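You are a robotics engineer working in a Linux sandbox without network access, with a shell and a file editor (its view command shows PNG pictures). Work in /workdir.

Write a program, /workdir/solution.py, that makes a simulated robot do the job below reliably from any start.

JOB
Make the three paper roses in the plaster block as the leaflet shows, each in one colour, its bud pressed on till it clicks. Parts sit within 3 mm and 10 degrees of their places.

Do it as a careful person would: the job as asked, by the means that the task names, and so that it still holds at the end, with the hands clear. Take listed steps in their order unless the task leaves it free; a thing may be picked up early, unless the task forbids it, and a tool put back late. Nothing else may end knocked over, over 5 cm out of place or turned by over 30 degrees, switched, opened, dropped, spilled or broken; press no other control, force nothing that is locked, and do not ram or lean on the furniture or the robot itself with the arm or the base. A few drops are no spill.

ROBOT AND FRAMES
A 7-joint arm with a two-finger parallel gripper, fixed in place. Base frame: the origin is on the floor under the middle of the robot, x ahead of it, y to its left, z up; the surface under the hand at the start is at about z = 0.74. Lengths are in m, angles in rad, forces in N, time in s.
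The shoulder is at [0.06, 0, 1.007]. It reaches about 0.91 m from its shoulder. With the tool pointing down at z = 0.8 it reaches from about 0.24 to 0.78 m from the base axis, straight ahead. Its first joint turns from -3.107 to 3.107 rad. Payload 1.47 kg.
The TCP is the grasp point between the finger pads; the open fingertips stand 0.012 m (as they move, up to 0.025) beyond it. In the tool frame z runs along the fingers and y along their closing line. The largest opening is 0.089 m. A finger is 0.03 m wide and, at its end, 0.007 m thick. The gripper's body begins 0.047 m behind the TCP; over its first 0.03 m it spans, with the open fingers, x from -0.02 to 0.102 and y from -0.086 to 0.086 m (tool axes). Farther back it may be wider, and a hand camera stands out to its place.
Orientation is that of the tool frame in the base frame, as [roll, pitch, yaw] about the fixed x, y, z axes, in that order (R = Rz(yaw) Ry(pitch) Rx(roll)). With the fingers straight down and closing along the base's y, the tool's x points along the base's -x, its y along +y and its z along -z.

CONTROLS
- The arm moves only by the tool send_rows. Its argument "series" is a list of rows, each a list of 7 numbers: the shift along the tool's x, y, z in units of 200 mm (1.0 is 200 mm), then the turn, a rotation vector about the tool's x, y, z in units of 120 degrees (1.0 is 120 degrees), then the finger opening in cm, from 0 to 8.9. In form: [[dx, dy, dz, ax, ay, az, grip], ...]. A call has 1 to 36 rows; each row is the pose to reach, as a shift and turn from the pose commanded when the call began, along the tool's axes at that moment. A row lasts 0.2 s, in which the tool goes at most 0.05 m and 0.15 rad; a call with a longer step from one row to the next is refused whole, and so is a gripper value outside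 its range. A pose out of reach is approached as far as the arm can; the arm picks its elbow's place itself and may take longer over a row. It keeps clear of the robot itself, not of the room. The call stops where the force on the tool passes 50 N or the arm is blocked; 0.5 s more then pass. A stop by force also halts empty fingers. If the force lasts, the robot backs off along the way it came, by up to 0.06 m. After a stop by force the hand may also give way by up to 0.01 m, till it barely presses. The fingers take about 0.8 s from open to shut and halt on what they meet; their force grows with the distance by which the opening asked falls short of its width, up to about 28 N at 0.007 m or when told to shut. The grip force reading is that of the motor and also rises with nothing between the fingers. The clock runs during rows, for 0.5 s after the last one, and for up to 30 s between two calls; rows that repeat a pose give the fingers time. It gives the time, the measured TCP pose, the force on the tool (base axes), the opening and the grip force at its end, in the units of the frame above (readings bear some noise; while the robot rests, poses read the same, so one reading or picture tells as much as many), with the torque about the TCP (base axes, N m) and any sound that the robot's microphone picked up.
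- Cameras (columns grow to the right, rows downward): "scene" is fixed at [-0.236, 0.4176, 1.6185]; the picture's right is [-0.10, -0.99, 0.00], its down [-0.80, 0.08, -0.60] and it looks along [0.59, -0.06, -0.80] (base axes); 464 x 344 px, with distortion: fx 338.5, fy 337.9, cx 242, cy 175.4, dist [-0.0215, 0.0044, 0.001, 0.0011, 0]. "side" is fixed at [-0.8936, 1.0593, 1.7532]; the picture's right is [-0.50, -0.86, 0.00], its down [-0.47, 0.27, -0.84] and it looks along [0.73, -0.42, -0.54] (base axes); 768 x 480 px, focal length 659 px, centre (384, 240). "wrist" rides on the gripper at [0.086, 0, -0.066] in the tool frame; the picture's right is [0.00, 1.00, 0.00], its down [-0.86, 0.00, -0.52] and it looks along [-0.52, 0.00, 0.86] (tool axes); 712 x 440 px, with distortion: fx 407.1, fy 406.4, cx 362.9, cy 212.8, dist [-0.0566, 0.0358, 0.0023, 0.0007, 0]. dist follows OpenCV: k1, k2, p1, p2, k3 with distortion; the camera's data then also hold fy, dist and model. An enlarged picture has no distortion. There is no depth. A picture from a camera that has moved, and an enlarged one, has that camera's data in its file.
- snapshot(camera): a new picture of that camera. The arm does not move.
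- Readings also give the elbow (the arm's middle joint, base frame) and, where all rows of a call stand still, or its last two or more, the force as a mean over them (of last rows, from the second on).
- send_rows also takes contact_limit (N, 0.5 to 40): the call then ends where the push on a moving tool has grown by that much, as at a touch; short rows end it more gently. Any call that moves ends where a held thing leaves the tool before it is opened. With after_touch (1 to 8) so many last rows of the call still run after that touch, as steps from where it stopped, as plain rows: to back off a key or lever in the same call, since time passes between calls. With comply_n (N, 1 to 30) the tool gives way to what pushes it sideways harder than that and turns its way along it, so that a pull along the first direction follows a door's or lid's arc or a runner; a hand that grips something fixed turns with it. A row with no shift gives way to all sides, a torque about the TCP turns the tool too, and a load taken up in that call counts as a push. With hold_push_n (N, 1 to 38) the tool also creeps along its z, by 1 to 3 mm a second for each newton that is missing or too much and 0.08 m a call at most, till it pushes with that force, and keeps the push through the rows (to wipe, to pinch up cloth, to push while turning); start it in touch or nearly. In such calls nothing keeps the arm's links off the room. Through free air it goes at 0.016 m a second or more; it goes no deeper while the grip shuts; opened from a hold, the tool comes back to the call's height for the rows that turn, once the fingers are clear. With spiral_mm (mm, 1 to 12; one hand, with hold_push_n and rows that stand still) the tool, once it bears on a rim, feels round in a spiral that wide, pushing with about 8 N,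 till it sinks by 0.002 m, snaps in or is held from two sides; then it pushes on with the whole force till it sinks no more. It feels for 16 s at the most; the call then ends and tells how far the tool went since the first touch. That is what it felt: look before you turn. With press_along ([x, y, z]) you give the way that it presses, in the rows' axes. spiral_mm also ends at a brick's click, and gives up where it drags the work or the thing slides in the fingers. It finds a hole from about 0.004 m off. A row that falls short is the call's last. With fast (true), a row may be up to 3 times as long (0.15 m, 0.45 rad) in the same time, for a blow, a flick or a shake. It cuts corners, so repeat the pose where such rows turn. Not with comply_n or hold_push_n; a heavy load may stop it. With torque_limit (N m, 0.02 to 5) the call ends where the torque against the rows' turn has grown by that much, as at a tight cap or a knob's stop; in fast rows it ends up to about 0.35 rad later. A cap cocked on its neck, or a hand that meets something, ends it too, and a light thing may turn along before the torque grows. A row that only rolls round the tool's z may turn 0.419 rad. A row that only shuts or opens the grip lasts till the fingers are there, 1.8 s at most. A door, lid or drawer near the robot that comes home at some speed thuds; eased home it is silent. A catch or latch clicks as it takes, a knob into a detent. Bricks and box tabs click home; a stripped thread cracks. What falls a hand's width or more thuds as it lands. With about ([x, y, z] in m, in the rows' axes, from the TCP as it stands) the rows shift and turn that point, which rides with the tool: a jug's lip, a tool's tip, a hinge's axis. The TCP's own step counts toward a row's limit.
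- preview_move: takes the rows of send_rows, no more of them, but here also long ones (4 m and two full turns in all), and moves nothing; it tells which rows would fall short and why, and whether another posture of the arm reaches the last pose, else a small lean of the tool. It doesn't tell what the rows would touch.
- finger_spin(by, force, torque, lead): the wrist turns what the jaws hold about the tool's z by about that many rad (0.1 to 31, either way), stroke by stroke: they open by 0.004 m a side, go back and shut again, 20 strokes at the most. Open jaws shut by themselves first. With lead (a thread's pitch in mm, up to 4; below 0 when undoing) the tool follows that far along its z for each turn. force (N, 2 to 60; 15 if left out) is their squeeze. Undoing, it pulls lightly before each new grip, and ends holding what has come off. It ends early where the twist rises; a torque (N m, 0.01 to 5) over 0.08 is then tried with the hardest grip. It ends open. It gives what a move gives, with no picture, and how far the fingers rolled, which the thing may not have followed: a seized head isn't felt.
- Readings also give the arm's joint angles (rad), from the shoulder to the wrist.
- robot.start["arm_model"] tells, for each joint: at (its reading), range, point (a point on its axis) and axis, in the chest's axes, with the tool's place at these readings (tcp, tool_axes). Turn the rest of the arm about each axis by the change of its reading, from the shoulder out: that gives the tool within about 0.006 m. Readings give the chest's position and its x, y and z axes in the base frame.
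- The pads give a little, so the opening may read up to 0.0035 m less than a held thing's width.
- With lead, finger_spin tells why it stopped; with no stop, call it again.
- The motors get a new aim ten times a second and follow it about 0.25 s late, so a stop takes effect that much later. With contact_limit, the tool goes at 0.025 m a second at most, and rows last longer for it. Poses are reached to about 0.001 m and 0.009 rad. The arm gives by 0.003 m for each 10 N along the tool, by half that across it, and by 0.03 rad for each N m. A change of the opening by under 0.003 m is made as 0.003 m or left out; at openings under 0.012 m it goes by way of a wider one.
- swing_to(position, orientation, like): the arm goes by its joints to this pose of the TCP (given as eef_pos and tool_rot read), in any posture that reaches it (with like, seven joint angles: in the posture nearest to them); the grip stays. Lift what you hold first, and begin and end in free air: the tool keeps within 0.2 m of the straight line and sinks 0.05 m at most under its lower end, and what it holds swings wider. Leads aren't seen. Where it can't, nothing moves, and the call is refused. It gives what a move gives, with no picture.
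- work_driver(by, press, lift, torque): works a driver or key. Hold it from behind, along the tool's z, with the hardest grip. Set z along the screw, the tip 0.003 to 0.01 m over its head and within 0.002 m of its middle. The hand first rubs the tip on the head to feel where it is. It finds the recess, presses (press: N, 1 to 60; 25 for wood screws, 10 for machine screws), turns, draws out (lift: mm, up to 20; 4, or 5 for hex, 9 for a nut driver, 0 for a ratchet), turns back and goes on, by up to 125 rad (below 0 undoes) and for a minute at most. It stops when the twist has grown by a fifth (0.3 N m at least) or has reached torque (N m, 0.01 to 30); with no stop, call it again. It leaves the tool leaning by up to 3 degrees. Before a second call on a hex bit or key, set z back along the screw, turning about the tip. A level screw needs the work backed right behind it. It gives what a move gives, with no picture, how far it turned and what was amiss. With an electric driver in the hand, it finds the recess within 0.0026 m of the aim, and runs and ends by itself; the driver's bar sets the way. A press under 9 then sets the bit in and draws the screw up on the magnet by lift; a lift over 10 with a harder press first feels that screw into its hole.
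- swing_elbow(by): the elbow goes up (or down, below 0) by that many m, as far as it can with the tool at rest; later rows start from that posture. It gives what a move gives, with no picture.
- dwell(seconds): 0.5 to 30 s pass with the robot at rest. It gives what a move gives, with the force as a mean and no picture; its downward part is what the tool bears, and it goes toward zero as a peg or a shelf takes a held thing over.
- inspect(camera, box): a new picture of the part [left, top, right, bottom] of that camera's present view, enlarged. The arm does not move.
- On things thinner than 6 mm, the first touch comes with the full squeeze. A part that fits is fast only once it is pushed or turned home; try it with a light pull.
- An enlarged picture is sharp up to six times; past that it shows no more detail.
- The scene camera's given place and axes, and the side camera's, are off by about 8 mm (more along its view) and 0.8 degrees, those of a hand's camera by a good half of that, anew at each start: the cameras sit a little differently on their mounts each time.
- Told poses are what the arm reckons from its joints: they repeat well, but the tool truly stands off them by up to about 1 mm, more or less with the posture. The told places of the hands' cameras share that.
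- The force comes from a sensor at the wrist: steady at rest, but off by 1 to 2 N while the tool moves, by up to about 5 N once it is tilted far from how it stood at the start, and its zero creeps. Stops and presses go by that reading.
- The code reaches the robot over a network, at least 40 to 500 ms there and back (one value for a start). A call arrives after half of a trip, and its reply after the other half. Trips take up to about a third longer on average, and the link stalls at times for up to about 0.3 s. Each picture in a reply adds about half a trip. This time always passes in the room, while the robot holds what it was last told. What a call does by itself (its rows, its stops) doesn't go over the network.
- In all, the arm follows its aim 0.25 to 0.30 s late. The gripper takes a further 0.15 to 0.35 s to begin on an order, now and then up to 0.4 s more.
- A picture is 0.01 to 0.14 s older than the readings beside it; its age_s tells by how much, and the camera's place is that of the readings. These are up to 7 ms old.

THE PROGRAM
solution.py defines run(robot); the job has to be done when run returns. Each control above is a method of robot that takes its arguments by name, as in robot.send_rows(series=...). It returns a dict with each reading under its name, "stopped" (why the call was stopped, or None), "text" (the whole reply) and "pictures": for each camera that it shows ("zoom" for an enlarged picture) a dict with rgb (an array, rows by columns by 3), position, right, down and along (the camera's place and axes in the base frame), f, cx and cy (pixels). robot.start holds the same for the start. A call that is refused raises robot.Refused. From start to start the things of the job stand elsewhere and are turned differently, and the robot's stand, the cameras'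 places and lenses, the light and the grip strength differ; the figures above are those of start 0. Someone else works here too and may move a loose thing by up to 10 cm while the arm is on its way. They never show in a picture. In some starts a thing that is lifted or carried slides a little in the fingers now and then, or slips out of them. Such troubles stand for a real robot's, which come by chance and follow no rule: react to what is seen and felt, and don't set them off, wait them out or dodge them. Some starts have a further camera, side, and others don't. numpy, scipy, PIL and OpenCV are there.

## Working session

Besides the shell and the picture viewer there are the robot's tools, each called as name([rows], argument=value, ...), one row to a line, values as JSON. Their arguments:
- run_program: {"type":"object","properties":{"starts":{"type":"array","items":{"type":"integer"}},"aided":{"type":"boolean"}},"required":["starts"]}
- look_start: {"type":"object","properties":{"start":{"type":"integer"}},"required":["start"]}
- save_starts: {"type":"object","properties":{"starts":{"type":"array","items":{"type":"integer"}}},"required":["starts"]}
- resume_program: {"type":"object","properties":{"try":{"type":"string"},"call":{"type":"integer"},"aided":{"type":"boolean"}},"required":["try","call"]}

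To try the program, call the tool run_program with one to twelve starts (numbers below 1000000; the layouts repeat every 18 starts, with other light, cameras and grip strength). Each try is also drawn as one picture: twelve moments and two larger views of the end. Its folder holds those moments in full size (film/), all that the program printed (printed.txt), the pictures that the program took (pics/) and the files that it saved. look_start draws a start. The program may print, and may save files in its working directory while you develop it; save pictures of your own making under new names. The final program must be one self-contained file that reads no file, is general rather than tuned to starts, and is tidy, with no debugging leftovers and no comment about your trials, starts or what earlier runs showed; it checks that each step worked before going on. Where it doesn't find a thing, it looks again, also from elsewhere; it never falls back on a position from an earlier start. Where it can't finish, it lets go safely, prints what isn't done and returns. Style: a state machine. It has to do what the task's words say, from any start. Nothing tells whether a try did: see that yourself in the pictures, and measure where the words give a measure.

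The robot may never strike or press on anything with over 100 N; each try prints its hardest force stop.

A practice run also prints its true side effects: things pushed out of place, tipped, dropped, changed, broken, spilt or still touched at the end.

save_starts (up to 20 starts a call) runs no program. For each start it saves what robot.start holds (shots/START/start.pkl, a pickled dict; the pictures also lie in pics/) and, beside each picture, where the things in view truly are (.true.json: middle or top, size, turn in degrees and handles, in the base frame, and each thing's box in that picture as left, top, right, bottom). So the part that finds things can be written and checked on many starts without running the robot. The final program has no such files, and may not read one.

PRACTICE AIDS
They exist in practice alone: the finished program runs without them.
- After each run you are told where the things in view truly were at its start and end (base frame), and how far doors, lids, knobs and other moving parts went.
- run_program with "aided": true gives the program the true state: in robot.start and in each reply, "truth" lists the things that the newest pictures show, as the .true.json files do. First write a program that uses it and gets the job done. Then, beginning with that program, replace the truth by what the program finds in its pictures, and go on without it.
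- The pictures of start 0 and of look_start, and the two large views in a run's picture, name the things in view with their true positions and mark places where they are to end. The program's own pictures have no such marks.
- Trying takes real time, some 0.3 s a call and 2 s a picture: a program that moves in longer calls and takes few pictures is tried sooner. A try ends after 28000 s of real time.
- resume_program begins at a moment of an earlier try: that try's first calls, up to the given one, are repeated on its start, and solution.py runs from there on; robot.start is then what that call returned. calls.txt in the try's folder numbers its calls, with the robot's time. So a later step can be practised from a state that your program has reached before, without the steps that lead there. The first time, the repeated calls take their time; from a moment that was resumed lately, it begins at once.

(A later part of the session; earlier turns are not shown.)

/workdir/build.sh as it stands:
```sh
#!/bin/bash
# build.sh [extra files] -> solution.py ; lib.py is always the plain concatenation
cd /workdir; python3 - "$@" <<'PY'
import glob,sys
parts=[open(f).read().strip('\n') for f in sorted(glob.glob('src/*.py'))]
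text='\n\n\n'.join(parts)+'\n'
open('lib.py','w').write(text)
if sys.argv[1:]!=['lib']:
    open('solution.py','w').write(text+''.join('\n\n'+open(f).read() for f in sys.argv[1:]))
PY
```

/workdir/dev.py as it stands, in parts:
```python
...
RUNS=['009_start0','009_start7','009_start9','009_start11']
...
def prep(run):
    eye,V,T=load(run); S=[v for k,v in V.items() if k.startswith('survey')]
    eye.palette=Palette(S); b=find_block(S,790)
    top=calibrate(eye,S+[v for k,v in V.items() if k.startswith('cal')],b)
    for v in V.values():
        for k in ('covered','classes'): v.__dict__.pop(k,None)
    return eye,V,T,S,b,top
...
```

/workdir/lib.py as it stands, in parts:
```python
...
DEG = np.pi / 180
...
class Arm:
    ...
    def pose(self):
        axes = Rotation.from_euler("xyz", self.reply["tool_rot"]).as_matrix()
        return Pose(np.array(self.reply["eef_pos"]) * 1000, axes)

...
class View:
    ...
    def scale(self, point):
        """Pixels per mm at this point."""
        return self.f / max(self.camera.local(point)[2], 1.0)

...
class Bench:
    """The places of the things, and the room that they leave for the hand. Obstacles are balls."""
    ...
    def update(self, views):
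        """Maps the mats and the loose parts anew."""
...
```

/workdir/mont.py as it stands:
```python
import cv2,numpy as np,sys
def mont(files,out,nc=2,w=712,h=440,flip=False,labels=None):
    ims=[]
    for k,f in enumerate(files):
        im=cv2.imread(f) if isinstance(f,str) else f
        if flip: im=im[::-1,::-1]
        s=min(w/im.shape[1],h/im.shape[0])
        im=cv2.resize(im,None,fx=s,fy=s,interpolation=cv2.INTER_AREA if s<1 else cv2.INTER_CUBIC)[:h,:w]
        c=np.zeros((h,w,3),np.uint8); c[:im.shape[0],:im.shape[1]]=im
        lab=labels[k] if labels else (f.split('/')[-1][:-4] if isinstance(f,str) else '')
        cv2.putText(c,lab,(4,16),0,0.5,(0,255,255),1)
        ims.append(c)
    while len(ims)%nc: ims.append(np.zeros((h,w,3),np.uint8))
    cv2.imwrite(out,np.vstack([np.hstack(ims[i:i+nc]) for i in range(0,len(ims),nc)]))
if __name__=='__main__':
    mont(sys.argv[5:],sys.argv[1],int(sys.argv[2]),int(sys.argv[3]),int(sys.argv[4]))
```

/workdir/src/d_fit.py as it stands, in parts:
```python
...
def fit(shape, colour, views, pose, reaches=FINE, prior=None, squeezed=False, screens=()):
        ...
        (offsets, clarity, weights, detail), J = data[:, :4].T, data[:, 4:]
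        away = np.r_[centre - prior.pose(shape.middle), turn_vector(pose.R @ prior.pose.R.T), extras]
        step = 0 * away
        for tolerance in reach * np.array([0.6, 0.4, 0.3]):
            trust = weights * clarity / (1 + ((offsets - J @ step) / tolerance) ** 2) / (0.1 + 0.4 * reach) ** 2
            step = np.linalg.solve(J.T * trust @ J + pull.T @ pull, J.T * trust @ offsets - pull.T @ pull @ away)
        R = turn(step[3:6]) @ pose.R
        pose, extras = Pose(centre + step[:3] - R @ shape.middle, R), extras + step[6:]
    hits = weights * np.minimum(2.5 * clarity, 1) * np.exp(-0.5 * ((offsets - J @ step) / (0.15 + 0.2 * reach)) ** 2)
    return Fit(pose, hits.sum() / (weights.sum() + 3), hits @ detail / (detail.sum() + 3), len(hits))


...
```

View /workdir/v/a.png

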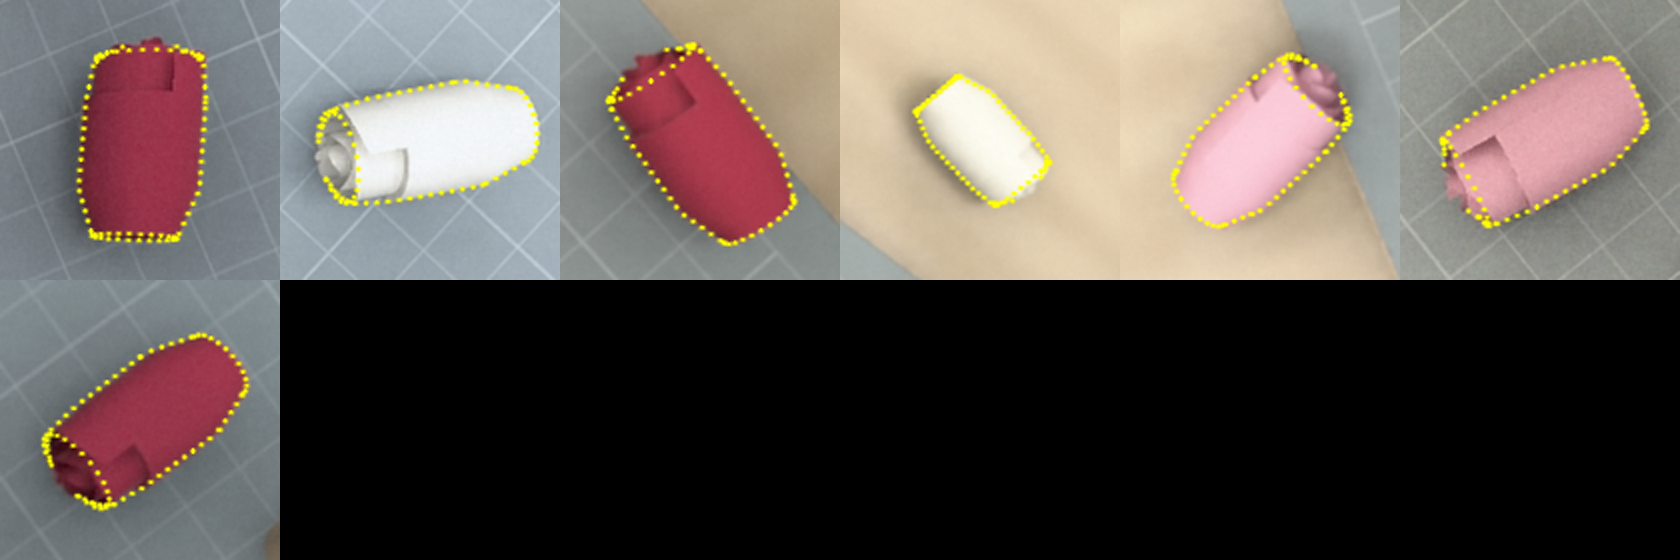

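```bash
cd /workdir && python3 - <<'EOF'
s=open('src/d_fit.py').read()
s=s.replace('''    hits = weights * np.minimum(2.5 * clarity, 1) * np.exp(-0.5 * ((offsets - J @ step) / (0.15 + 0.2 * reach)) ** 2)
''','''    tolerance = max(0.15, 0.55 / views[0].scale(centre)) + 0.2 * reach
    hits = weights * np.minimum(2.5 * clarity, 1) * np.exp(-0.5 * ((offsets - J @ step) / tolerance) ** 2)
''')
open('src/d_fit.py','w').write(s)
EOF
cat > t_st2.py <<'EOF'
from dev import *
old=lib.recognise_standing
def rs(v,foot):
    f=old(v,foot); print('   ',foot[:2],'%.2f %.2f'%(f.support,f.detail),'%.0f'%(f.pose.spin/DEG),end=''); return f
lib.recognise_standing=rs
for r in RUNS:
    eye,V,T,S,b,top=prep(r); B=Bench(top); B.update(S); print()
EOF
python3 t_st2.py
```

```text
    [574. 294.] 0.71 0.86 -46    [304. 602.] 0.74 0.89 -40    [162. 582.] 0.35 0.35 32    [682. 164.] 0.38 0.37 97    [166. 718.] 0.72 0.89 -40    [190. 468.] 0.42 0.38 -129
    [594. 306.] 0.70 0.83 -41    [142. 730.] 0.72 0.89 -44    [272. 604.] 0.74 0.86 -44    [134. 590.] 0.34 0.32 -31    [132. 476.] 0.36 0.32 35    [704. 184.] 0.31 0.32 -179
    [542. 444.] 0.74 0.88 -87    [550. 266.] 0.74 0.84 -87    [ 560. -180.] 0.71 0.85 -96    [444. 356.] 0.45 0.37 89    [ 544. -348.] 0.41 0.37 -177    [370. 274.] 0.43 0.36 -56
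    [626. 248.] 0.65 0.82 -46    [352. 562.] 0.74 0.85 -47    [220. 558.] 0.40 0.33 -143    [732. 122.] 0.36 0.30 66    [214. 440.] 0.36 0.34 -173    [228. 692.] 0.66 0.81 -47
```

```bash
cd /workdir && ls && cat build.sh && wc -l src/*.py && cat src/a_core.py
```

```text
ba0.py
ba1.py
build.sh
dev.py
dev_collect.py
fits.pkl
he2.npy
kin.py
lib.py
lib_probe.py
look.py
mont.py
pics
poses_C.npy
poses_L.npy
poses_M.npy
poses_S.npy
runs
shape0.py
shape1.py
shape2.py
shape3.py
shape_C.npy
shape_L.npy
shape_M.npy
shape_S.npy
shots
solution.py
src
start0
t_cal.py
t_col.py
t_fit.py
t_fit2.py
t_leaf.py
t_leaf2.py
t_mos.py
t_st2.py
t_stem.py
t_sur.py
v
#!/bin/bash
# build.sh [extra files] -> solution.py ; lib.py is always the plain concatenation
cd /workdir; python3 - "$@" <<'PY'
import glob,sys
parts=[open(f).read().strip('\n') for f in sorted(glob.glob('src/*.py'))]
text='\n\n\n'.join(parts)+'\n'
open('lib.py','w').write(text)
if sys.argv[1:]!=['lib']:
    open('solution.py','w').write(text+''.join('\n\n'+open(f).read() for f in sys.argv[1:]))
PY
  264 src/a_core.py
  169 src/a_eye.py
  137 src/b_shapes.py
   28 src/c_parts.py
  119 src/d_fit.py
  173 src/e_survey.py
  119 src/f_bench.py
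 1009 total
"""Builds the three paper roses of the leaflet in the plaster block.

The program is a state machine (class Job). It maps the bench with the hand camera, calibrates that
camera on the block's holes, and then takes the leaflet's steps in order. For each part it fits an
edge model to close pictures, plans a free grasp, measures the part in the fingers and its target,
lowers it under a force guard and looks at the result. Lengths are in mm, angles in rad.
"""
import itertools
from collections import namedtuple
from functools import cached_property

import cv2
import numpy as np
from scipy.optimize import least_squares
from scipy.spatial.transform import Rotation

X, Y, Z = np.eye(3)
DEG = np.pi / 180


# ---------------------------------------------------------------- geometry

def unit(v):
    v = np.asarray(v, float)
    return v / np.maximum(np.linalg.norm(v, axis=-1, keepdims=True), 1e-12)


def turn(vector):
    """Rotation matrix of a rotation vector."""
    return cv2.Rodrigues(np.asarray(vector, float))[0]


def turn_vector(R):
    return Rotation.from_matrix(R).as_rotvec()


def heading(angle):
    return np.array([np.cos(angle), np.sin(angle), 0.0])


def wrap(angle, period=2 * np.pi):
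    return (angle + period / 2) % period - period / 2


def lean(axis):
    """The smallest rotation that takes z to this axis."""
    axis = unit(axis)
    side = np.cross(Z, axis)
    return turn((unit(side) if side.any() else X) * np.arccos(np.clip(axis[2], -1, 1)))


class Pose:
    """A rigid placement: position p and axes R."""

    def __init__(self, p, R=np.eye(3)):
        self.p, self.R = np.array(p, float), np.array(R, float)

    def __mul__(self, other):
        return Pose(self.p + self.R @ other.p, self.R @ other.R)

    def __call__(self, points):
        return np.asarray(points, float) @ self.R.T + self.p

    def inverse(self):
        return Pose(-self.p @ self.R, self.R.T)

    def local(self, points):
        return (np.asarray(points, float) - self.p) @ self.R

    def shifted(self, by):
        return Pose(self.p + by, self.R)

    @property
    def axis(self):
        return self.R[:, 2]

    @property
    def tilt(self):
        return np.arccos(np.clip(self.R[2, 2], -1, 1))

    @property
    def spin(self):
        """Turn about the own axis, counted from the frame that has only been leaned."""
        x = lean(self.axis).T @ self.R[:, 0]
        return np.arctan2(x[1], x[0])


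def hand_axes(camera_side, pitch=0.0):
    """Tool pointing down with its camera toward a heading; pitch swings the fingers that way too."""
    x = heading(camera_side)
    return np.column_stack([x, np.cross(-Z, x), -Z]) @ turn(Y * pitch)


# ---------------------------------------------------------------- the arm

OPEN = 88.0


def finger_reach(opening):
    """How far the fingertips stand beyond the TCP; the linkage draws them back as they open."""
    return np.sqrt(55.0 ** 2 - ((opening - 19.0) / 2) ** 2) - 29.7


def finger_boxes(opening):
    """The fingers and their linkage as boxes in the tool frame: [box, axis, (low, high)]."""
    half, tip = opening / 2, finger_reach(opening)
    boxes = np.array([((-15, 15), (half, half + 7), (tip - 16, tip)),
                      ((-15, 15), (half, half + 17), (tip - 50, tip - 15)),
                      ((-16, 16), (half, half + 42), (tip - 75, tip - 31))])
    return np.r_[boxes, np.sort(boxes * [[1], [-1], [1]])]


BODY_BOXES = np.array([((-22, 22), (-45, 45), (-80, -47)), ((-40, 40), (-45, 45), (-150, -70)),
                       ((-68, -35), (-28, 28), (-150, -80)), ((62, 114), (-24, 24), (-110, -47)),
                       ((30, 90), (-10, 10), (-150, -70)), ((-50, 50), (-50, 50), (-310, -140))], float)


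def corners(boxes):
    return boxes[:, np.arange(3), list(itertools.product((0, 1), repeat=3))]


def box_distance(points, boxes):
    """Signed distance of each point from the nearest box."""
    beyond = abs(points[:, None] - boxes.mean(axis=2)) - np.ptp(boxes, axis=2) / 2
    return np.min(np.linalg.norm(np.maximum(beyond, 0), axis=2) + np.minimum(beyond.max(axis=2), 0), axis=1)


class Kinematics:
    """Forward and inverse kinematics from the robot's own arm model."""

    def __init__(self, start):
        model = start["arm_model"]
        chest = Pose(np.array(start["chest position"]) * 1000, np.array(start["chest axes"]).T)
        self.rest = np.array(model["at"])
        self.low, self.high = np.array(model["range"]).T
        self.points = chest(np.array(model["point"]) * 1000)
        self.axes = unit(np.array(model["axis"]) @ chest.R.T)
        axes = Rotation.from_matrix(chest.R @ np.array(model["tool_axes"]).T).as_matrix()
        self.tool = Pose(chest(np.array(model["tcp"]) * 1000), axes)
        self.shoulder = self.points[1]

    def forward(self, q):
        """Tool pose, and a point and the direction of each joint's axis."""
        R, p = np.eye(3), np.zeros(3)
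        points, axes = np.empty((7, 3)), np.empty((7, 3))
        for i in range(7):
            points[i], axes[i] = R @ self.points[i] + p, R @ self.axes[i]
            R = R @ turn(self.axes[i] * (q[i] - self.rest[i]))
            p = points[i] - R @ self.points[i]
        return Pose(p, R) * self.tool, points, axes

    def azimuth(self, p):
        return np.arctan2(p[1] - self.shoulder[1], p[0] - self.shoulder[0])

    def radius(self, p):
        return np.hypot(*(p - self.shoulder)[:2])

    def solve(self, goal, seed):
        """Joint angles near the seed that reach the goal with room to spare, or None."""
        q = np.array(seed, float)
        for _ in range(30):
            tool, points, axes = self.forward(q)
            miss = np.r_[goal.p - tool.p, 300 * turn_vector(goal.R @ tool.R.T)]
            if np.linalg.norm(miss) < 0.3:
                stretch = np.linalg.norm(points[5] - self.shoulder)
                roomy = np.all((q > self.low + 0.12) & (q < self.high - 0.12))
                return q if roomy and 230 < stretch < 640 else None
            J = np.vstack([np.cross(axes, tool.p - points).T, 300 * axes.T])[:, [0, 1, 3, 4, 5, 6]]
            step = np.insert(np.linalg.solve(J.T @ J + 40 * np.eye(6), J.T @ miss), 2, 0.0)
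            q += step * min(1.0, 0.5 / abs(step).max())
        return None

    def postures(self, goal):
        """The elbow-up postures that reach the goal, the least twisted one first."""
        found = []
        for side in (1, -1):
            wrist = goal.p - 246 * goal.axis
            out = heading(self.azimuth(wrist))
            forearm = unit(out - 0.5 * Z)
            across = unit(forearm - (forearm @ goal.axis) * goal.axis) * side
            wrist = wrist - 76 * across
            if np.linalg.norm(wrist - self.shoulder) > 680:
                continue
            normal = np.cross(Z, out)
            bend_axis = unit(np.cross(forearm, goal.axis)) * side
            q5 = np.arctan2(np.cross(normal, bend_axis) @ forearm, normal @ bend_axis)
            q6 = side * np.arccos(np.clip(forearm @ goal.axis, -1, 1))
            q7 = np.arctan2(-across @ goal.R[:, 1], across @ goal.R[:, 0])
            stretch = np.clip(np.linalg.norm(wrist - self.shoulder), 200, 640)
            bend = np.pi - np.arccos((298 ** 2 + 351 ** 2 - stretch ** 2) / (2 * 298 * 351)) + 0.4
            q = self.solve(goal, [self.azimuth(wrist), 1.4 - 0.65 * bend, 0, bend, q5, q6, q7])
            if q is not None and q[3] > 0.6 and abs(q[4]) < 2.3:
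                found.append(q)
        return sorted(found, key=lambda q: abs(q[4]))


class Arm:
    """Sends motions and keeps track of the pose that the robot was last told."""

    def __init__(self, robot):
        self.robot = robot
        self.kin = Kinematics(robot.start)
        self.reply = robot.start
        self.aim = self.pose
        self.grip = min(self.opening, OPEN)

    @property
    def pose(self):
        axes = Rotation.from_euler("xyz", self.reply["tool_rot"]).as_matrix()
        return Pose(np.array(self.reply["eef_pos"]) * 1000, axes)

    @property
    def joints(self):
        return np.array(self.reply["joint angles"])

    @property
    def opening(self):
        return self.reply["grip_width"] * 1000

    @property
    def force(self):
        return np.array(self.reply["ft_force"])

    def move(self, goal, step=35.0, rest=0, **guard):
        """Straight move in steps of so many mm per row. True if it ran to its end."""
        shift = self.aim.local(goal.p)
        spin = turn_vector(self.aim.R.T @ goal.R)
        count = int(max(1, np.ceil(np.linalg.norm(shift) / step), np.ceil(np.linalg.norm(spin) / 0.12)))
        count = min(count, 36 - rest)
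        rows = [[*(shift * k / count / 200), *(spin * k / count / (120 * DEG)), self.grip / 10]
                for k in [*range(1, count + 1), *[count] * rest]]
        start = self.aim
        self.reply = self.robot.send_rows(series=[[float(v) for v in row] for row in rows], **guard)
        self.aim = goal
        if self.reply["stopped"]:
            way = goal.p - start.p
            part = np.clip((self.pose.p - start.p) @ way / max(way @ way, 1e-6), 0, 1)
            self.aim = Pose(start.p + part * way, start.R @ turn(spin * part))
        missed = self._resync()
        return not (self.reply["stopped"] or missed)

    def swing(self, goal, joints):
        """Move by the joints to a pose in a chosen posture. True if it got there."""
        angles = Rotation.from_matrix(goal.R).as_euler("xyz")
        try:
            self.reply = self.robot.swing_to(position=(goal.p / 1000).tolist(), orientation=angles.tolist(),
                                             like=[float(v) for v in joints])
        except self.robot.Refused:
            return False
        self.aim = goal
        return not (self._resync() or self.reply["stopped"])

        self.grip = float(np.clip(opening, 0, OPEN))
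        self.move(self.aim, rest=2)

    def _resync(self):
        """Adopts the measured pose where the arm has clearly not followed its aim."""
        pose = self.pose
        missed = (np.linalg.norm(pose.p - self.aim.p) > 3
                  or np.linalg.norm(turn_vector(pose.R @ self.aim.R.T)) > 0.03)
        if missed:
            self.aim = pose
        return missed
```

```bash
cd /workdir && cat src/a_eye.py src/b_shapes.py
```

```text
# ---------------------------------------------------------------- the hand camera

CAMERA = Pose([86.3, 0, -65.9], np.column_stack([Y, unit([-0.856, 0, -0.517]), unit([-0.517, 0, 0.856])]))
NADIR = np.arctan2(0.517, 0.856)


HIDDEN, DARK, MAT, WOOD, GREEN, RED, CREAM, PINK = range(8)


def chroma(rgb):
    """Warmth (red over blue) and tint (magenta over green) of each pixel, and its red level."""
    smooth = cv2.GaussianBlur(rgb.astype(np.float32), (0, 0), 1.0)
    r, g, b = np.moveaxis(np.log(smooth + 8), -1, 0)
    return r - b, (r + b) / 2 - g, smooth[..., 0]


class Palette:
    """Names colours. The cutting mats, on which the green parts stand, give the white balance."""

    def __init__(self, views):
        samples = []
        for view in views:
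            warmth, tint, level = chroma(view.rgb)
            green = cv2.morphologyEx(np.uint8((tint < -0.28) & (level > 15)), cv2.MORPH_OPEN, np.ones((5, 5)))
            gap = cv2.distanceTransform(1 - green, cv2.DIST_L2, 3)
            near = (gap > 6) & (gap < 25) & (level > 50) & (abs(tint) < 0.2)
            samples.append(np.column_stack([warmth[near], tint[near]]))
        samples = np.concatenate(samples)
        self.known = len(samples) > 200
        self.mat = np.zeros(2)
        if self.known:
            coolest = np.percentile(samples[:, 0], 20)
            self.mat = np.median(samples[abs(samples[:, 0] - coolest) < 0.04], axis=0)

    def classify(self, rgb):
        """Class of each pixel. CREAM takes in white plaster and paper as well."""
        warmth, tint, level = chroma(rgb)
        warmth, tint = warmth - self.mat[0], tint - self.mat[1]
        wood = warmth + tint > np.interp(level, [110, 160, 215, 245], [0.35, 0.32, 0.28, 0.25])
        pale = warmth > np.interp(level, [60, 110, 150, 210, 230], [0.22, 0.10, 0.06, 0.05, -1])
        return np.select([tint < -0.2, (tint > 0.42) & (warmth + tint > 1.15), level < 45,
                          (tint > 0.17) & (level > 60), wood, pale & (tint < 0.09)],
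                         [GREEN, RED, DARK, PINK, WOOD, CREAM], MAT)


class View:
    """An undistorted picture of the hand camera with the tool pose that it was taken from."""

    def __init__(self, eye, picture, tcp, screens):
        self.eye, self.screens, self.masks = eye, screens, {}
        self.f = picture["f"]
        self.centre = np.array([picture["cx"], picture["cy"]], float)
        self.rgb = picture["rgb"]
        self.size = np.array(self.rgb.shape[1::-1])
        if "dist" in picture:
            lens = np.array([[self.f, 0, picture["cx"]], [0, picture["fy"], picture["cy"]], [0, 0, 1]])
            ideal = lens.copy()
            ideal[1, 1] = self.f
            maps = cv2.initUndistortRectifyMap(lens, np.array(picture["dist"], float), None, ideal,
                                               tuple(self.size), cv2.CV_32FC1)
            self.rgb = cv2.remap(self.rgb, *maps, cv2.INTER_CUBIC, borderMode=cv2.BORDER_REPLICATE)
        axes = np.column_stack([picture["right"], picture["down"], picture["along"]])
        self.tool = Pose(tcp, Rotation.from_matrix(axes @ CAMERA.R.T).as_matrix())

    @property
    def camera(self):
        return self.tool * self.eye.mount

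    def project(self, points, camera=None):
        d = (camera or self.camera).local(points)
        return self.centre + self.f * d[..., :2] / np.maximum(d[..., 2:], 1.0)

    def rays(self, pixels):
        d = (np.asarray(pixels, float) - self.centre) / self.f
        return unit(np.concatenate([d, np.ones_like(d[..., :1])], -1) @ self.camera.R.T)

    def on_plane(self, pixels, height):
        rays, eye = self.rays(pixels), self.camera.p
        return eye + rays * (height - eye[2]) / np.minimum(rays[..., 2:], -1e-3)

    def scale(self, point):
        """Pixels per mm at this point."""
        return self.f / max(self.camera.local(point)[2], 1.0)

    def contains(self, pixels, margin=0):
        return np.all((pixels >= margin) & (pixels <= self.size - 1 - margin), axis=-1)

    def sample(self, image, pixels, outside=0):
        """Nearest values of an image of this view."""
        index = np.clip(np.rint(pixels), 0, self.size - 1).astype(int)
        return np.where(self.contains(pixels), image[index[..., 1], index[..., 0]], outside)

    @cached_property
    def smooth(self):
        return cv2.GaussianBlur(self.rgb.astype(np.float32), (0, 0), 0.9)

    def outline_mask(self, bodies):
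        """Mask of convex bodies, each given by points."""
        mask = np.zeros(self.rgb.shape[:2], np.uint8)
        for body in bodies:
            cv2.fillConvexPoly(mask, cv2.convexHull(np.int32(np.clip(self.project(body), -1e4, 1e4))), 1)
        return mask > 0

    @cached_property
    def covered(self):
        """Mask of the pixels that the hand and its load hide."""
        return self.outline_mask(self.tool(body) for body in self.screens)

    @cached_property
    def classes(self):
        return np.where(self.covered, HIDDEN, self.eye.palette.classify(self.rgb)).astype(np.uint8)

    def hide(self, bodies, colour=None):
        """Marks convex bodies as hidden in the classes, or only what they show of one colour."""
        self.classes[self.outline_mask(bodies) & (colour is None or self.classes == colour)] = HIDDEN

    def near(self, colour):
        """Mask of the pixels of a colour and their neighbours."""
        if colour not in self.masks:
            mask = cv2.morphologyEx(np.uint8(self.classes == colour), cv2.MORPH_OPEN, np.ones((3, 3)))
            self.masks[colour] = cv2.dilate(mask, np.ones((9, 9))) > 0
        return self.masks[colour]


class Eye:
    """Takes pictures with the hand camera and holds its calibration."""

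    def __init__(self, arm):
        self.arm = arm
        self.mount = CAMERA
        self.palette = None
        self.lens = arm.robot.start["pictures"].get("wrist") or self._snapshot()
        self.size = np.array(self.lens["rgb"].shape[1::-1])

    def _snapshot(self):
        return self.arm.robot.snapshot(camera="wrist")["pictures"]["wrist"]

    def _screens(self, load):
        """Convex bodies in the tool frame that block the view: the fingers and what they carry."""
        bodies = list(corners(finger_boxes(self.arm.opening + 1) + [-1, 1]))
        return bodies if load is None else bodies + [load]

    def _pixels(self, points):
        d = self.mount.local(points)
        return [self.lens["cx"], self.lens["cy"]] + self.lens["f"] * d[..., :2] / np.maximum(d[..., 2:], 10)

    def wide(self, load=None):
        return View(self, self._snapshot(), self.arm.pose.p, self._screens(load))

    def close(self, centre, radius, load=None):
        """Enlarged picture of a ball round a point."""
        point = self.arm.pose.local(centre)
        half = np.clip(self.lens["f"] * radius / max(self.mount.local(point)[2], 40), 36, self.size[1] / 2 - 1)
        half = np.array([max(half, 59), half])
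        middle = np.clip(self._pixels(point), half, self.size - half)
        reply = self.arm.robot.inspect(camera="wrist", box=[int(v) for v in np.r_[middle - half, middle + half]])
        return View(self, reply["pictures"]["zoom"], self.arm.pose.p, self._screens(load))

    def sees(self, tool, centre, radius, load=None):
        """Whether a ball would be in free view from a tool pose."""
        point = tool.local(centre)
        pixel, margin = self._pixels(point), self.lens["f"] * radius / max(self.mount.local(point)[2], 10)
        hulls = [cv2.convexHull(np.float32(self._pixels(body))) for body in self._screens(load)]
        return (np.all((pixel > margin + 10) & (pixel < self.size - margin - 10))
                and all(cv2.pointPolygonTest(hull, pixel.tolist(), True) < -margin for hull in hulls))

    def facing(self, point, axes, distance, offset=(0.0, 0.0)):
        """Tool pose from which the point is seen at this depth, offset (mm) right and down."""
        return Pose(point - axes @ self.mount([*offset, distance]), axes)
# ---------------------------------------------------------------- shapes of the things

def samples(line, spacing=2.5):
    """Evenly spaced points of a polyline and its direction at each."""
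    line = np.asarray(line, float)
    run = np.r_[0, np.cumsum(np.linalg.norm(np.diff(line, axis=0), axis=1))]
    marks = np.linspace(0, run[-1], 2 * max(1, int(round(run[-1] / spacing))) + 1)
    points = np.column_stack([np.interp(marks, run, line[:, k]) for k in range(3)])
    return points[1::2], unit(points[2::2] - points[:-2:2])


def circle(radius, height, x=0.0, count=24):
    angles = np.linspace(0, 2 * np.pi, count, endpoint=False)
    ring = np.column_stack([np.cos(angles), np.sin(angles), 0 * angles])
    return radius * ring + [x, 0, height], np.cross(Z, ring)


class Shape:
    """A part that is round about its z axis, with further outlines. The origin is its underside."""

    period = 2 * np.pi
    limb_weight = 1.0

    def __init__(self, name, profile, outlines=(), details=()):
        self.name = name
        self.profile = np.array(profile, float)
        self.height = self.profile[-1, 1]
        curves = [*outlines, *details]
        self.points = np.concatenate([np.zeros((0, 3))] + [c[0] for c in curves])
        self.tangents = np.concatenate([np.zeros((0, 3))] + [c[1] for c in curves])
        self.is_detail = np.arange(len(self.points)) >= sum(len(c[0]) for c in outlines)
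        rows, slopes = samples(np.insert(self.profile, 1, 0, axis=1), 1.5)
        turns = np.array([turn(Z * a) for a in np.linspace(0, 2 * np.pi, 37)])
        self.surface = np.einsum("aij,rj->rai", turns, rows)
        self.normals = np.einsum("aij,rj->rai", turns, np.cross(Y, slopes))
        self.middle = Z * (self.profile[0, 1] + self.height) / 2

    @cached_property
    def skin(self):
        """Points that span the part."""
        surface = self.surface[::2, :-1:3].reshape(-1, 3)
        return np.r_[surface[self.covers(surface)], self.points[::2]]

    @cached_property
    def radius(self):
        return np.linalg.norm(self.skin - self.middle, axis=1).max()

    def covers(self, points):
        """Whether the wall is there at these points of the round surface."""
        return np.ones(points.shape[:-1], bool)

    def rays(self, points, eye):
        return points[:, None] + np.arange(1.5, 50, 1.5)[:, None] * unit(eye - points)[:, None]

    def hides(self, points, eye):
        path = self.rays(points, eye)
        wall = np.interp(path[..., 2], self.profile[:, 1], self.profile[:, 0], left=0, right=0)
        return np.any(np.hypot(path[..., 0], path[..., 1]) < wall - 0.3, axis=1)

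    def limb(self, eye):
        """Where the round surface turns away from the eye, with its normals there."""
        grid = np.concatenate([self.surface, self.normals], axis=-1)
        facing = np.sum((eye - self.surface) * self.normals, axis=-1)
        found = []
        for first, second in ((np.s_[:-1, :-1], np.s_[1:, :-1]), (np.s_[:, :-1], np.s_[:, 1:])):
            a, b = facing[first], facing[second]
            flips = a * b < 0
            share = (a[flips] / (a[flips] - b[flips]))[:, None]
            found.append(grid[first][flips] * (1 - share) + grid[second][flips] * share)
        found = np.concatenate(found)
        found = found[self.covers(found[:, :3])]
        return found[:, :3], unit(found[:, 3:])

    def edges(self, eye):
        """Edges seen from the eye: points, normals across the line of sight, weights, detail flags."""
        limb, outward = self.limb(eye)
        points = np.r_[self.points, limb]
        normals = np.r_[unit(np.cross(self.tangents, self.points - eye)), outward]
        weights = np.r_[np.ones(len(self.points)), np.full(len(limb), self.limb_weight)]
        detail = np.r_[self.is_detail, np.zeros(len(limb), bool)]
        seen = ~self.hides(points + np.r_[0 * self.points, 0.5 * outward], eye)
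        return points[seen], normals[seen], weights[seen], detail[seen]


class Bowl(Shape):
    """Six petals round a hub. One petal's rim is given as (angle in degrees, radius, height)."""

    period = np.pi / 3
    limb_weight = 0.3
    HUB = 5.0

    def __init__(self, name, profile, rim):
        angles, radii, heights = np.array(rim, float).T
        self.rim = angles * DEG, heights
        self.span = radii.max()
        petals = [np.column_stack([radii * np.cos(a), radii * np.sin(a), heights])
                  for a in angles * DEG + self.period * np.arange(6)[:, None]]
        super().__init__(name, profile, [samples(petal, self.span / 12) for petal in petals],
                         [circle(5.47, self.HUB), circle(2.58, self.HUB, count=16)])

    def covers(self, points):
        angle = wrap(np.arctan2(points[..., 1], points[..., 0]), self.period)
        return points[..., 2] < np.interp(angle, *self.rim)

    def hides(self, points, eye):
        path = self.rays(points, eye)
        radius, height = np.hypot(path[..., 0], path[..., 1]), path[..., 2]
        inside = radius < np.interp(height, self.profile[:, 1], self.profile[:, 0], left=0)
        which, step = np.nonzero(inside[:, 1:] != inside[:, :-1])
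        crossing = (path[which, step] + path[which, step + 1]) / 2
        hidden = np.any((radius < 5.3) & (height > 0) & (height < self.HUB - 0.2), axis=1)
        hidden[which[self.covers(crossing - 0.5 * Z)]] = True
        return hidden


class Slab(Shape):
    """A flat face given by its outlines alone."""

    period = np.pi

    def __init__(self, name, outlines, details=()):
        super().__init__(name, [(0, -1), (0, 0)], outlines, details)

    def covers(self, points):
        return np.zeros(points.shape[:-1], bool)


def leaf(base, tip, across, widths):
    """Outline of a flat leaf from its half widths along the midrib."""
    midrib = np.linspace(base, tip, len(widths))
    side = np.outer(widths, unit(across))
    return samples(np.r_[midrib[1:] + side[1:], (midrib - side)[-2:0:-1]])


def rectangle(x, y, spacing):
    corners = np.array([(x[0], y[0], 0), (x[1], y[0], 0), (x[1], y[1], 0), (x[0], y[1], 0)], float)
    return [samples([a, b], spacing) for a, b in zip(corners, np.roll(corners, -1, axis=0))]
```

```bash
cd /workdir && cat src/c_parts.py src/d_fit.py
```

```text
CALYX = Bowl("calyx", [(5.5, 0), (10, 0.7), (14.6, 2), (19.5, 4.1), (23.7, 7.5), (26.6, 10)],
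             [(-28.3, 14.6, 2), (-22.3, 17.2, 3), (-16.8, 19.5, 4.1), (-11.3, 21.8, 5.6), (-5.3, 24, 7.5),
              (0.7, 26.4, 9.8), (6.7, 24, 7.5), (12.7, 21.8, 5.6), (18.2, 19.5, 4.1), (23.7, 17.2, 3),
              (29.7, 14.6, 2)])
LARGE = Bowl("large ring", [(5.5, 0), (12, 1.5), (17.6, 4), (21.3, 7.2), (25.5, 12), (28.7, 18)],
             [(-36.6, 23.7, 10.7), (-30.6, 25.7, 13.6), (-23.6, 27, 15.8), (-16.6, 27.9, 17.1), (-6.6, 28.5, 17.9),
              (3.4, 28.7, 18), (13.4, 28.5, 17.3), (23.4, 27.7, 15.5), (30.4, 26.6, 13.3), (34, 25.8, 11.8)])
MEDIUM = Bowl("medium ring", [(5.5, 0), (10.3, 1.8), (14.9, 5), (17.8, 9), (19.8, 14.5), (22.2, 20)],
              [(-35, 19, 13.9), (-29, 20, 16.3), (-23, 20.9, 18.1), (-16, 21.5, 19.2), (-7, 22, 20), (2, 22.2, 20),
               (11, 22.2, 19.7), (20, 21.9, 18.6), (27, 21.3, 17.1), (33, 20.6, 15.1)])
SMALL = Bowl("small ring", [(5.5, 0), (7.8, 2), (10.9, 5.5), (12.8, 10), (13.9, 15), (15.2, 20.4)],
             [(-36, 12.9, 15), (-30, 13.5, 17.3), (-23, 14.1, 18.8), (-17, 14.6, 19.8), (-7, 15, 20.4), (3, 15.2, 20.4),
              (13, 15.25, 20), (23, 14.9, 18.7), (29, 14.4, 17.1), (33, 14.2, 15.8)])
BUD = Shape("bud", [(5.45, 0), (7.8, 7), (7.7, 20), (7.0, 25.5), (3, 27.8)], [circle(5.45, 0), circle(6.8, 26)])
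LEAF = [0, 5.2, 8.4, 9.7, 8.9, 6.7, 3.6, 0]
STEM = Shape("stem", [(2, 0), (3, 2.5), (3, 97.5), (6.5, 105.5), (6.5, 108), (2, 108.1), (2, 135.5), (0.9, 139)],
             [circle(6.5, 108), circle(2, 0, count=12), circle(0.9, 139, count=8)],
             [leaf((0.5, 0, 45.8), (29.9, 0, 63.9), (-0.23, 1, 0.39), LEAF),
              leaf((-0.5, 0, 55.8), (-29.9, 0, 73.9), (0.23, -1, 0.39), LEAF)])
SPIKE = Shape("spike", [(2, 112), (2, 135.5), (0.9, 139)], [circle(0.9, 139, count=8)])
COLLAR = 108.0
HOLES = np.array([-80.0, 0.0, 80.0])
BLOCK_SIZE = np.array([236.0, 58.0, 50.0])
BLOCK = Slab("block", rectangle((-118, 118), (-29, 29), 5), [circle(3.5, 0, x, 16) for x in HOLES])
LEAFLET_SIZE = np.array([420.0, 335.0])
LEAFLET_SLOPE = 60 * DEG
LEAFLET = Slab("leaflet", rectangle((-210, 210), (0, 335), 10))
MAT_THICKNESS = 6.0
# ---------------------------------------------------------------- fitting shapes to pictures

Fit = namedtuple("Fit", "pose support detail count")
Prior = namedtuple("Prior", "pose axes spread")
COARSE, FINE = (6, 5, 4, 3, 2), (2, 1.5, 1, 0.8, 0.6)


def find_edges(view, points, normals, reach, colour):
    """How far along each normal (mm) the picture shows an edge, how clearly, and where it can be seen."""
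    if not len(points):
        return np.zeros(0), np.zeros(0), np.zeros(0, bool)
    pixels = view.project(points)
    across = view.project(points + normals) - pixels
    scale = np.maximum(np.linalg.norm(across, axis=1), 1e-3)
    across = across / scale[:, None]
    step = max(1.0, reach * np.median(scale) / 8)
    count = max(2, int(np.ceil(reach * np.median(scale) / step))) + 2
    ticks = step * np.arange(-count, count + 1)
    line = pixels[:, None] + ticks[:, None] * across[:, None]
    aside = 1.5 * step * (across[:, ::-1] * [1, -1])[:, None]
    values = sum(cv2.remap(view.smooth, np.float32(line + k * aside), None, cv2.INTER_LINEAR,
                           borderMode=cv2.BORDER_REPLICATE) for k in (-1, 0, 1)) / 3
    change = values[:, 2:] - values[:, :-2]
    slope = np.linalg.norm(change, axis=2)
    before, here, after = slope[:, :-2], slope[:, 1:-1], slope[:, 2:]
    contrast = np.linalg.norm(change[:, 1:-1] / (values[:, 2:-2] + 25), axis=2)
    clarity = (here >= before) & (here >= after) & (contrast > 0.015)
    clarity = clarity * contrast / (contrast + 0.05)
    if colour is not None:
        clarity = clarity * np.where(view.sample(view.near(colour), line[:, 2:-2]), 1, 0.2)
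    clarity = clarity * ~view.sample(view.covered, line[:, 2:-2], True)
    pick = np.arange(len(points)), np.argmax(clarity * np.exp(-0.5 * (ticks[2:-2] / ticks[-3]) ** 2), axis=1)
    bend = np.minimum(before - 2 * here + after, -1e-6)[pick]
    offset = ticks[2:-2][pick[1]] + step * np.clip(0.5 * (before - after)[pick] / bend, -0.5, 0.5)
    return offset / scale, clarity[pick], ~view.sample(view.covered, pixels, True)


def fit(shape, colour, views, pose, reaches=FINE, prior=None, squeezed=False, screens=()):
    """Moves a shape till its edges lie on those of the pictures.

    Each view's camera may be a little off its told place. A squeezed part may be narrower along the
    fingers' closing line. Screens are (shape, pose) pairs that may hide the part. The result tells
    which share of all edges and of the details was found in place.
    """
    prior = prior or Prior(pose, np.eye(3), [15, 15, 15, 0.5, 0.5, 0.5])
    closing, extras = views[0].tool.R[:, 1], np.zeros(1 + 3 * len(views))
    pull = np.eye(6 + len(extras))
    pull[:3, :3] = pull[3:6, 3:6] = prior.axes.T
    pull /= np.r_[prior.spread, 0.04 if squeezed else 1e-6, [0.3 if len(views) > 1 else 1e-6] * 3 * len(views)][:, None]
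    for reach in reaches:
        centre, data = pose(shape.middle), []
        for k, view in enumerate(views):
            eye = view.camera.p
            points, normals, weights, detail = shape.edges(pose.local(eye))
            points, normals = pose(points), normals @ pose.R.T
            arms = points - centre
            points += extras[0] * np.outer(arms @ closing, closing) + extras[1 + 3 * k:4 + 3 * k]
            offsets, clarity, seen = find_edges(view, points, normals, reach, colour)
            for screen, place in screens:
                seen &= ~screen.hides(place.local(points), place.local(eye))
            data.append(np.column_stack([offsets, clarity, weights, detail, normals, np.cross(arms, normals),
                                         (arms @ closing) * (normals @ closing),
                                         np.kron(np.eye(len(views))[k], normals)])[seen])
        data = np.concatenate(data)
        (offsets, clarity, weights, detail), J = data[:, :4].T, data[:, 4:]
        away = np.r_[centre - prior.pose(shape.middle), turn_vector(pose.R @ prior.pose.R.T), extras]
        step = 0 * away
        for tolerance in reach * np.array([0.6, 0.4, 0.3]):
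            trust = weights * clarity / (1 + ((offsets - J @ step) / tolerance) ** 2) / (0.1 + 0.4 * reach) ** 2
            step = np.linalg.solve(J.T * trust @ J + pull.T @ pull, J.T * trust @ offsets - pull.T @ pull @ away)
        R = turn(step[3:6]) @ pose.R
        pose, extras = Pose(centre + step[:3] - R @ shape.middle, R), extras + step[6:]
    tolerance = max(0.15, 0.55 / views[0].scale(centre)) + 0.2 * reach
    hits = weights * np.minimum(2.5 * clarity, 1) * np.exp(-0.5 * ((offsets - J @ step) / tolerance) ** 2)
    return Fit(pose, hits.sum() / (weights.sum() + 3), hits @ detail / (detail.sum() + 3), len(hits))


def colour_share(shape, colour, views, pose):
    """The share of a part's outline area that shows its colour, in the view where it is least."""
    points = pose(shape.middle + 0.8 * (shape.skin - shape.middle))
    classes = [view.sample(view.classes, view.project(points)) for view in views]
    return min(np.sum(c == colour) / (np.sum(c != HIDDEN) + 3) for c in classes)


def merit(result):
    return result.support + 0.3 * result.detail


def recognise(shape, colour, views, middle):
    """Best fit of a loose part near a point, tried from many attitudes, the likely ones first."""
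    def start(R):
        return Pose(middle - R @ shape.middle, R)

    if isinstance(shape, Bowl):
        groups = [[(0, 1), (25, 6)], [(50, 10), (75, 12), (100, 12)], [(125, 10), (150, 6), (180, 1)]]
        spins = np.array([0, 20, -20]) * DEG
    else:
        groups = [[(90, 18)], [(0, 1), (65, 12), (115, 12)]]
        spins = np.arange(0, 360, 45 if shape is STEM else 360) * DEG
    best = None
    for group in groups:
        attitudes = [turn(heading(side) * tilt * DEG) for tilt, count in group
                     for side in np.arange(count) * 2 * np.pi / count]
        rough = sorted((fit(shape, colour, views, start(R), COARSE) for R in attitudes), key=merit)[-4:]
        fine = [fit(shape, colour, views, Pose(r.pose.p, r.pose.R @ turn(Z * spin)), (3, 2.5, *FINE))
                for r in rough for spin in spins]
        best = max(fine + [best] * (best is not None), key=merit)
        if best.support > 0.7:
            break
    return best


def recognise_standing(views, foot):
    """Best fit of a stem that stands about upright on a point."""
    def attempt(pose, reaches):
        return fit(STEM, None, views, pose, reaches, Prior(pose, np.eye(3), [4, 4, 2, 0.02, 0.02, 0.5]))

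    rough = sorted((attempt(Pose(foot, turn(Z * spin)), COARSE) for spin in np.arange(0, 360, 30) * DEG), key=merit)
    return max((attempt(r.pose, FINE) for r in rough[-3:]), key=merit)
```

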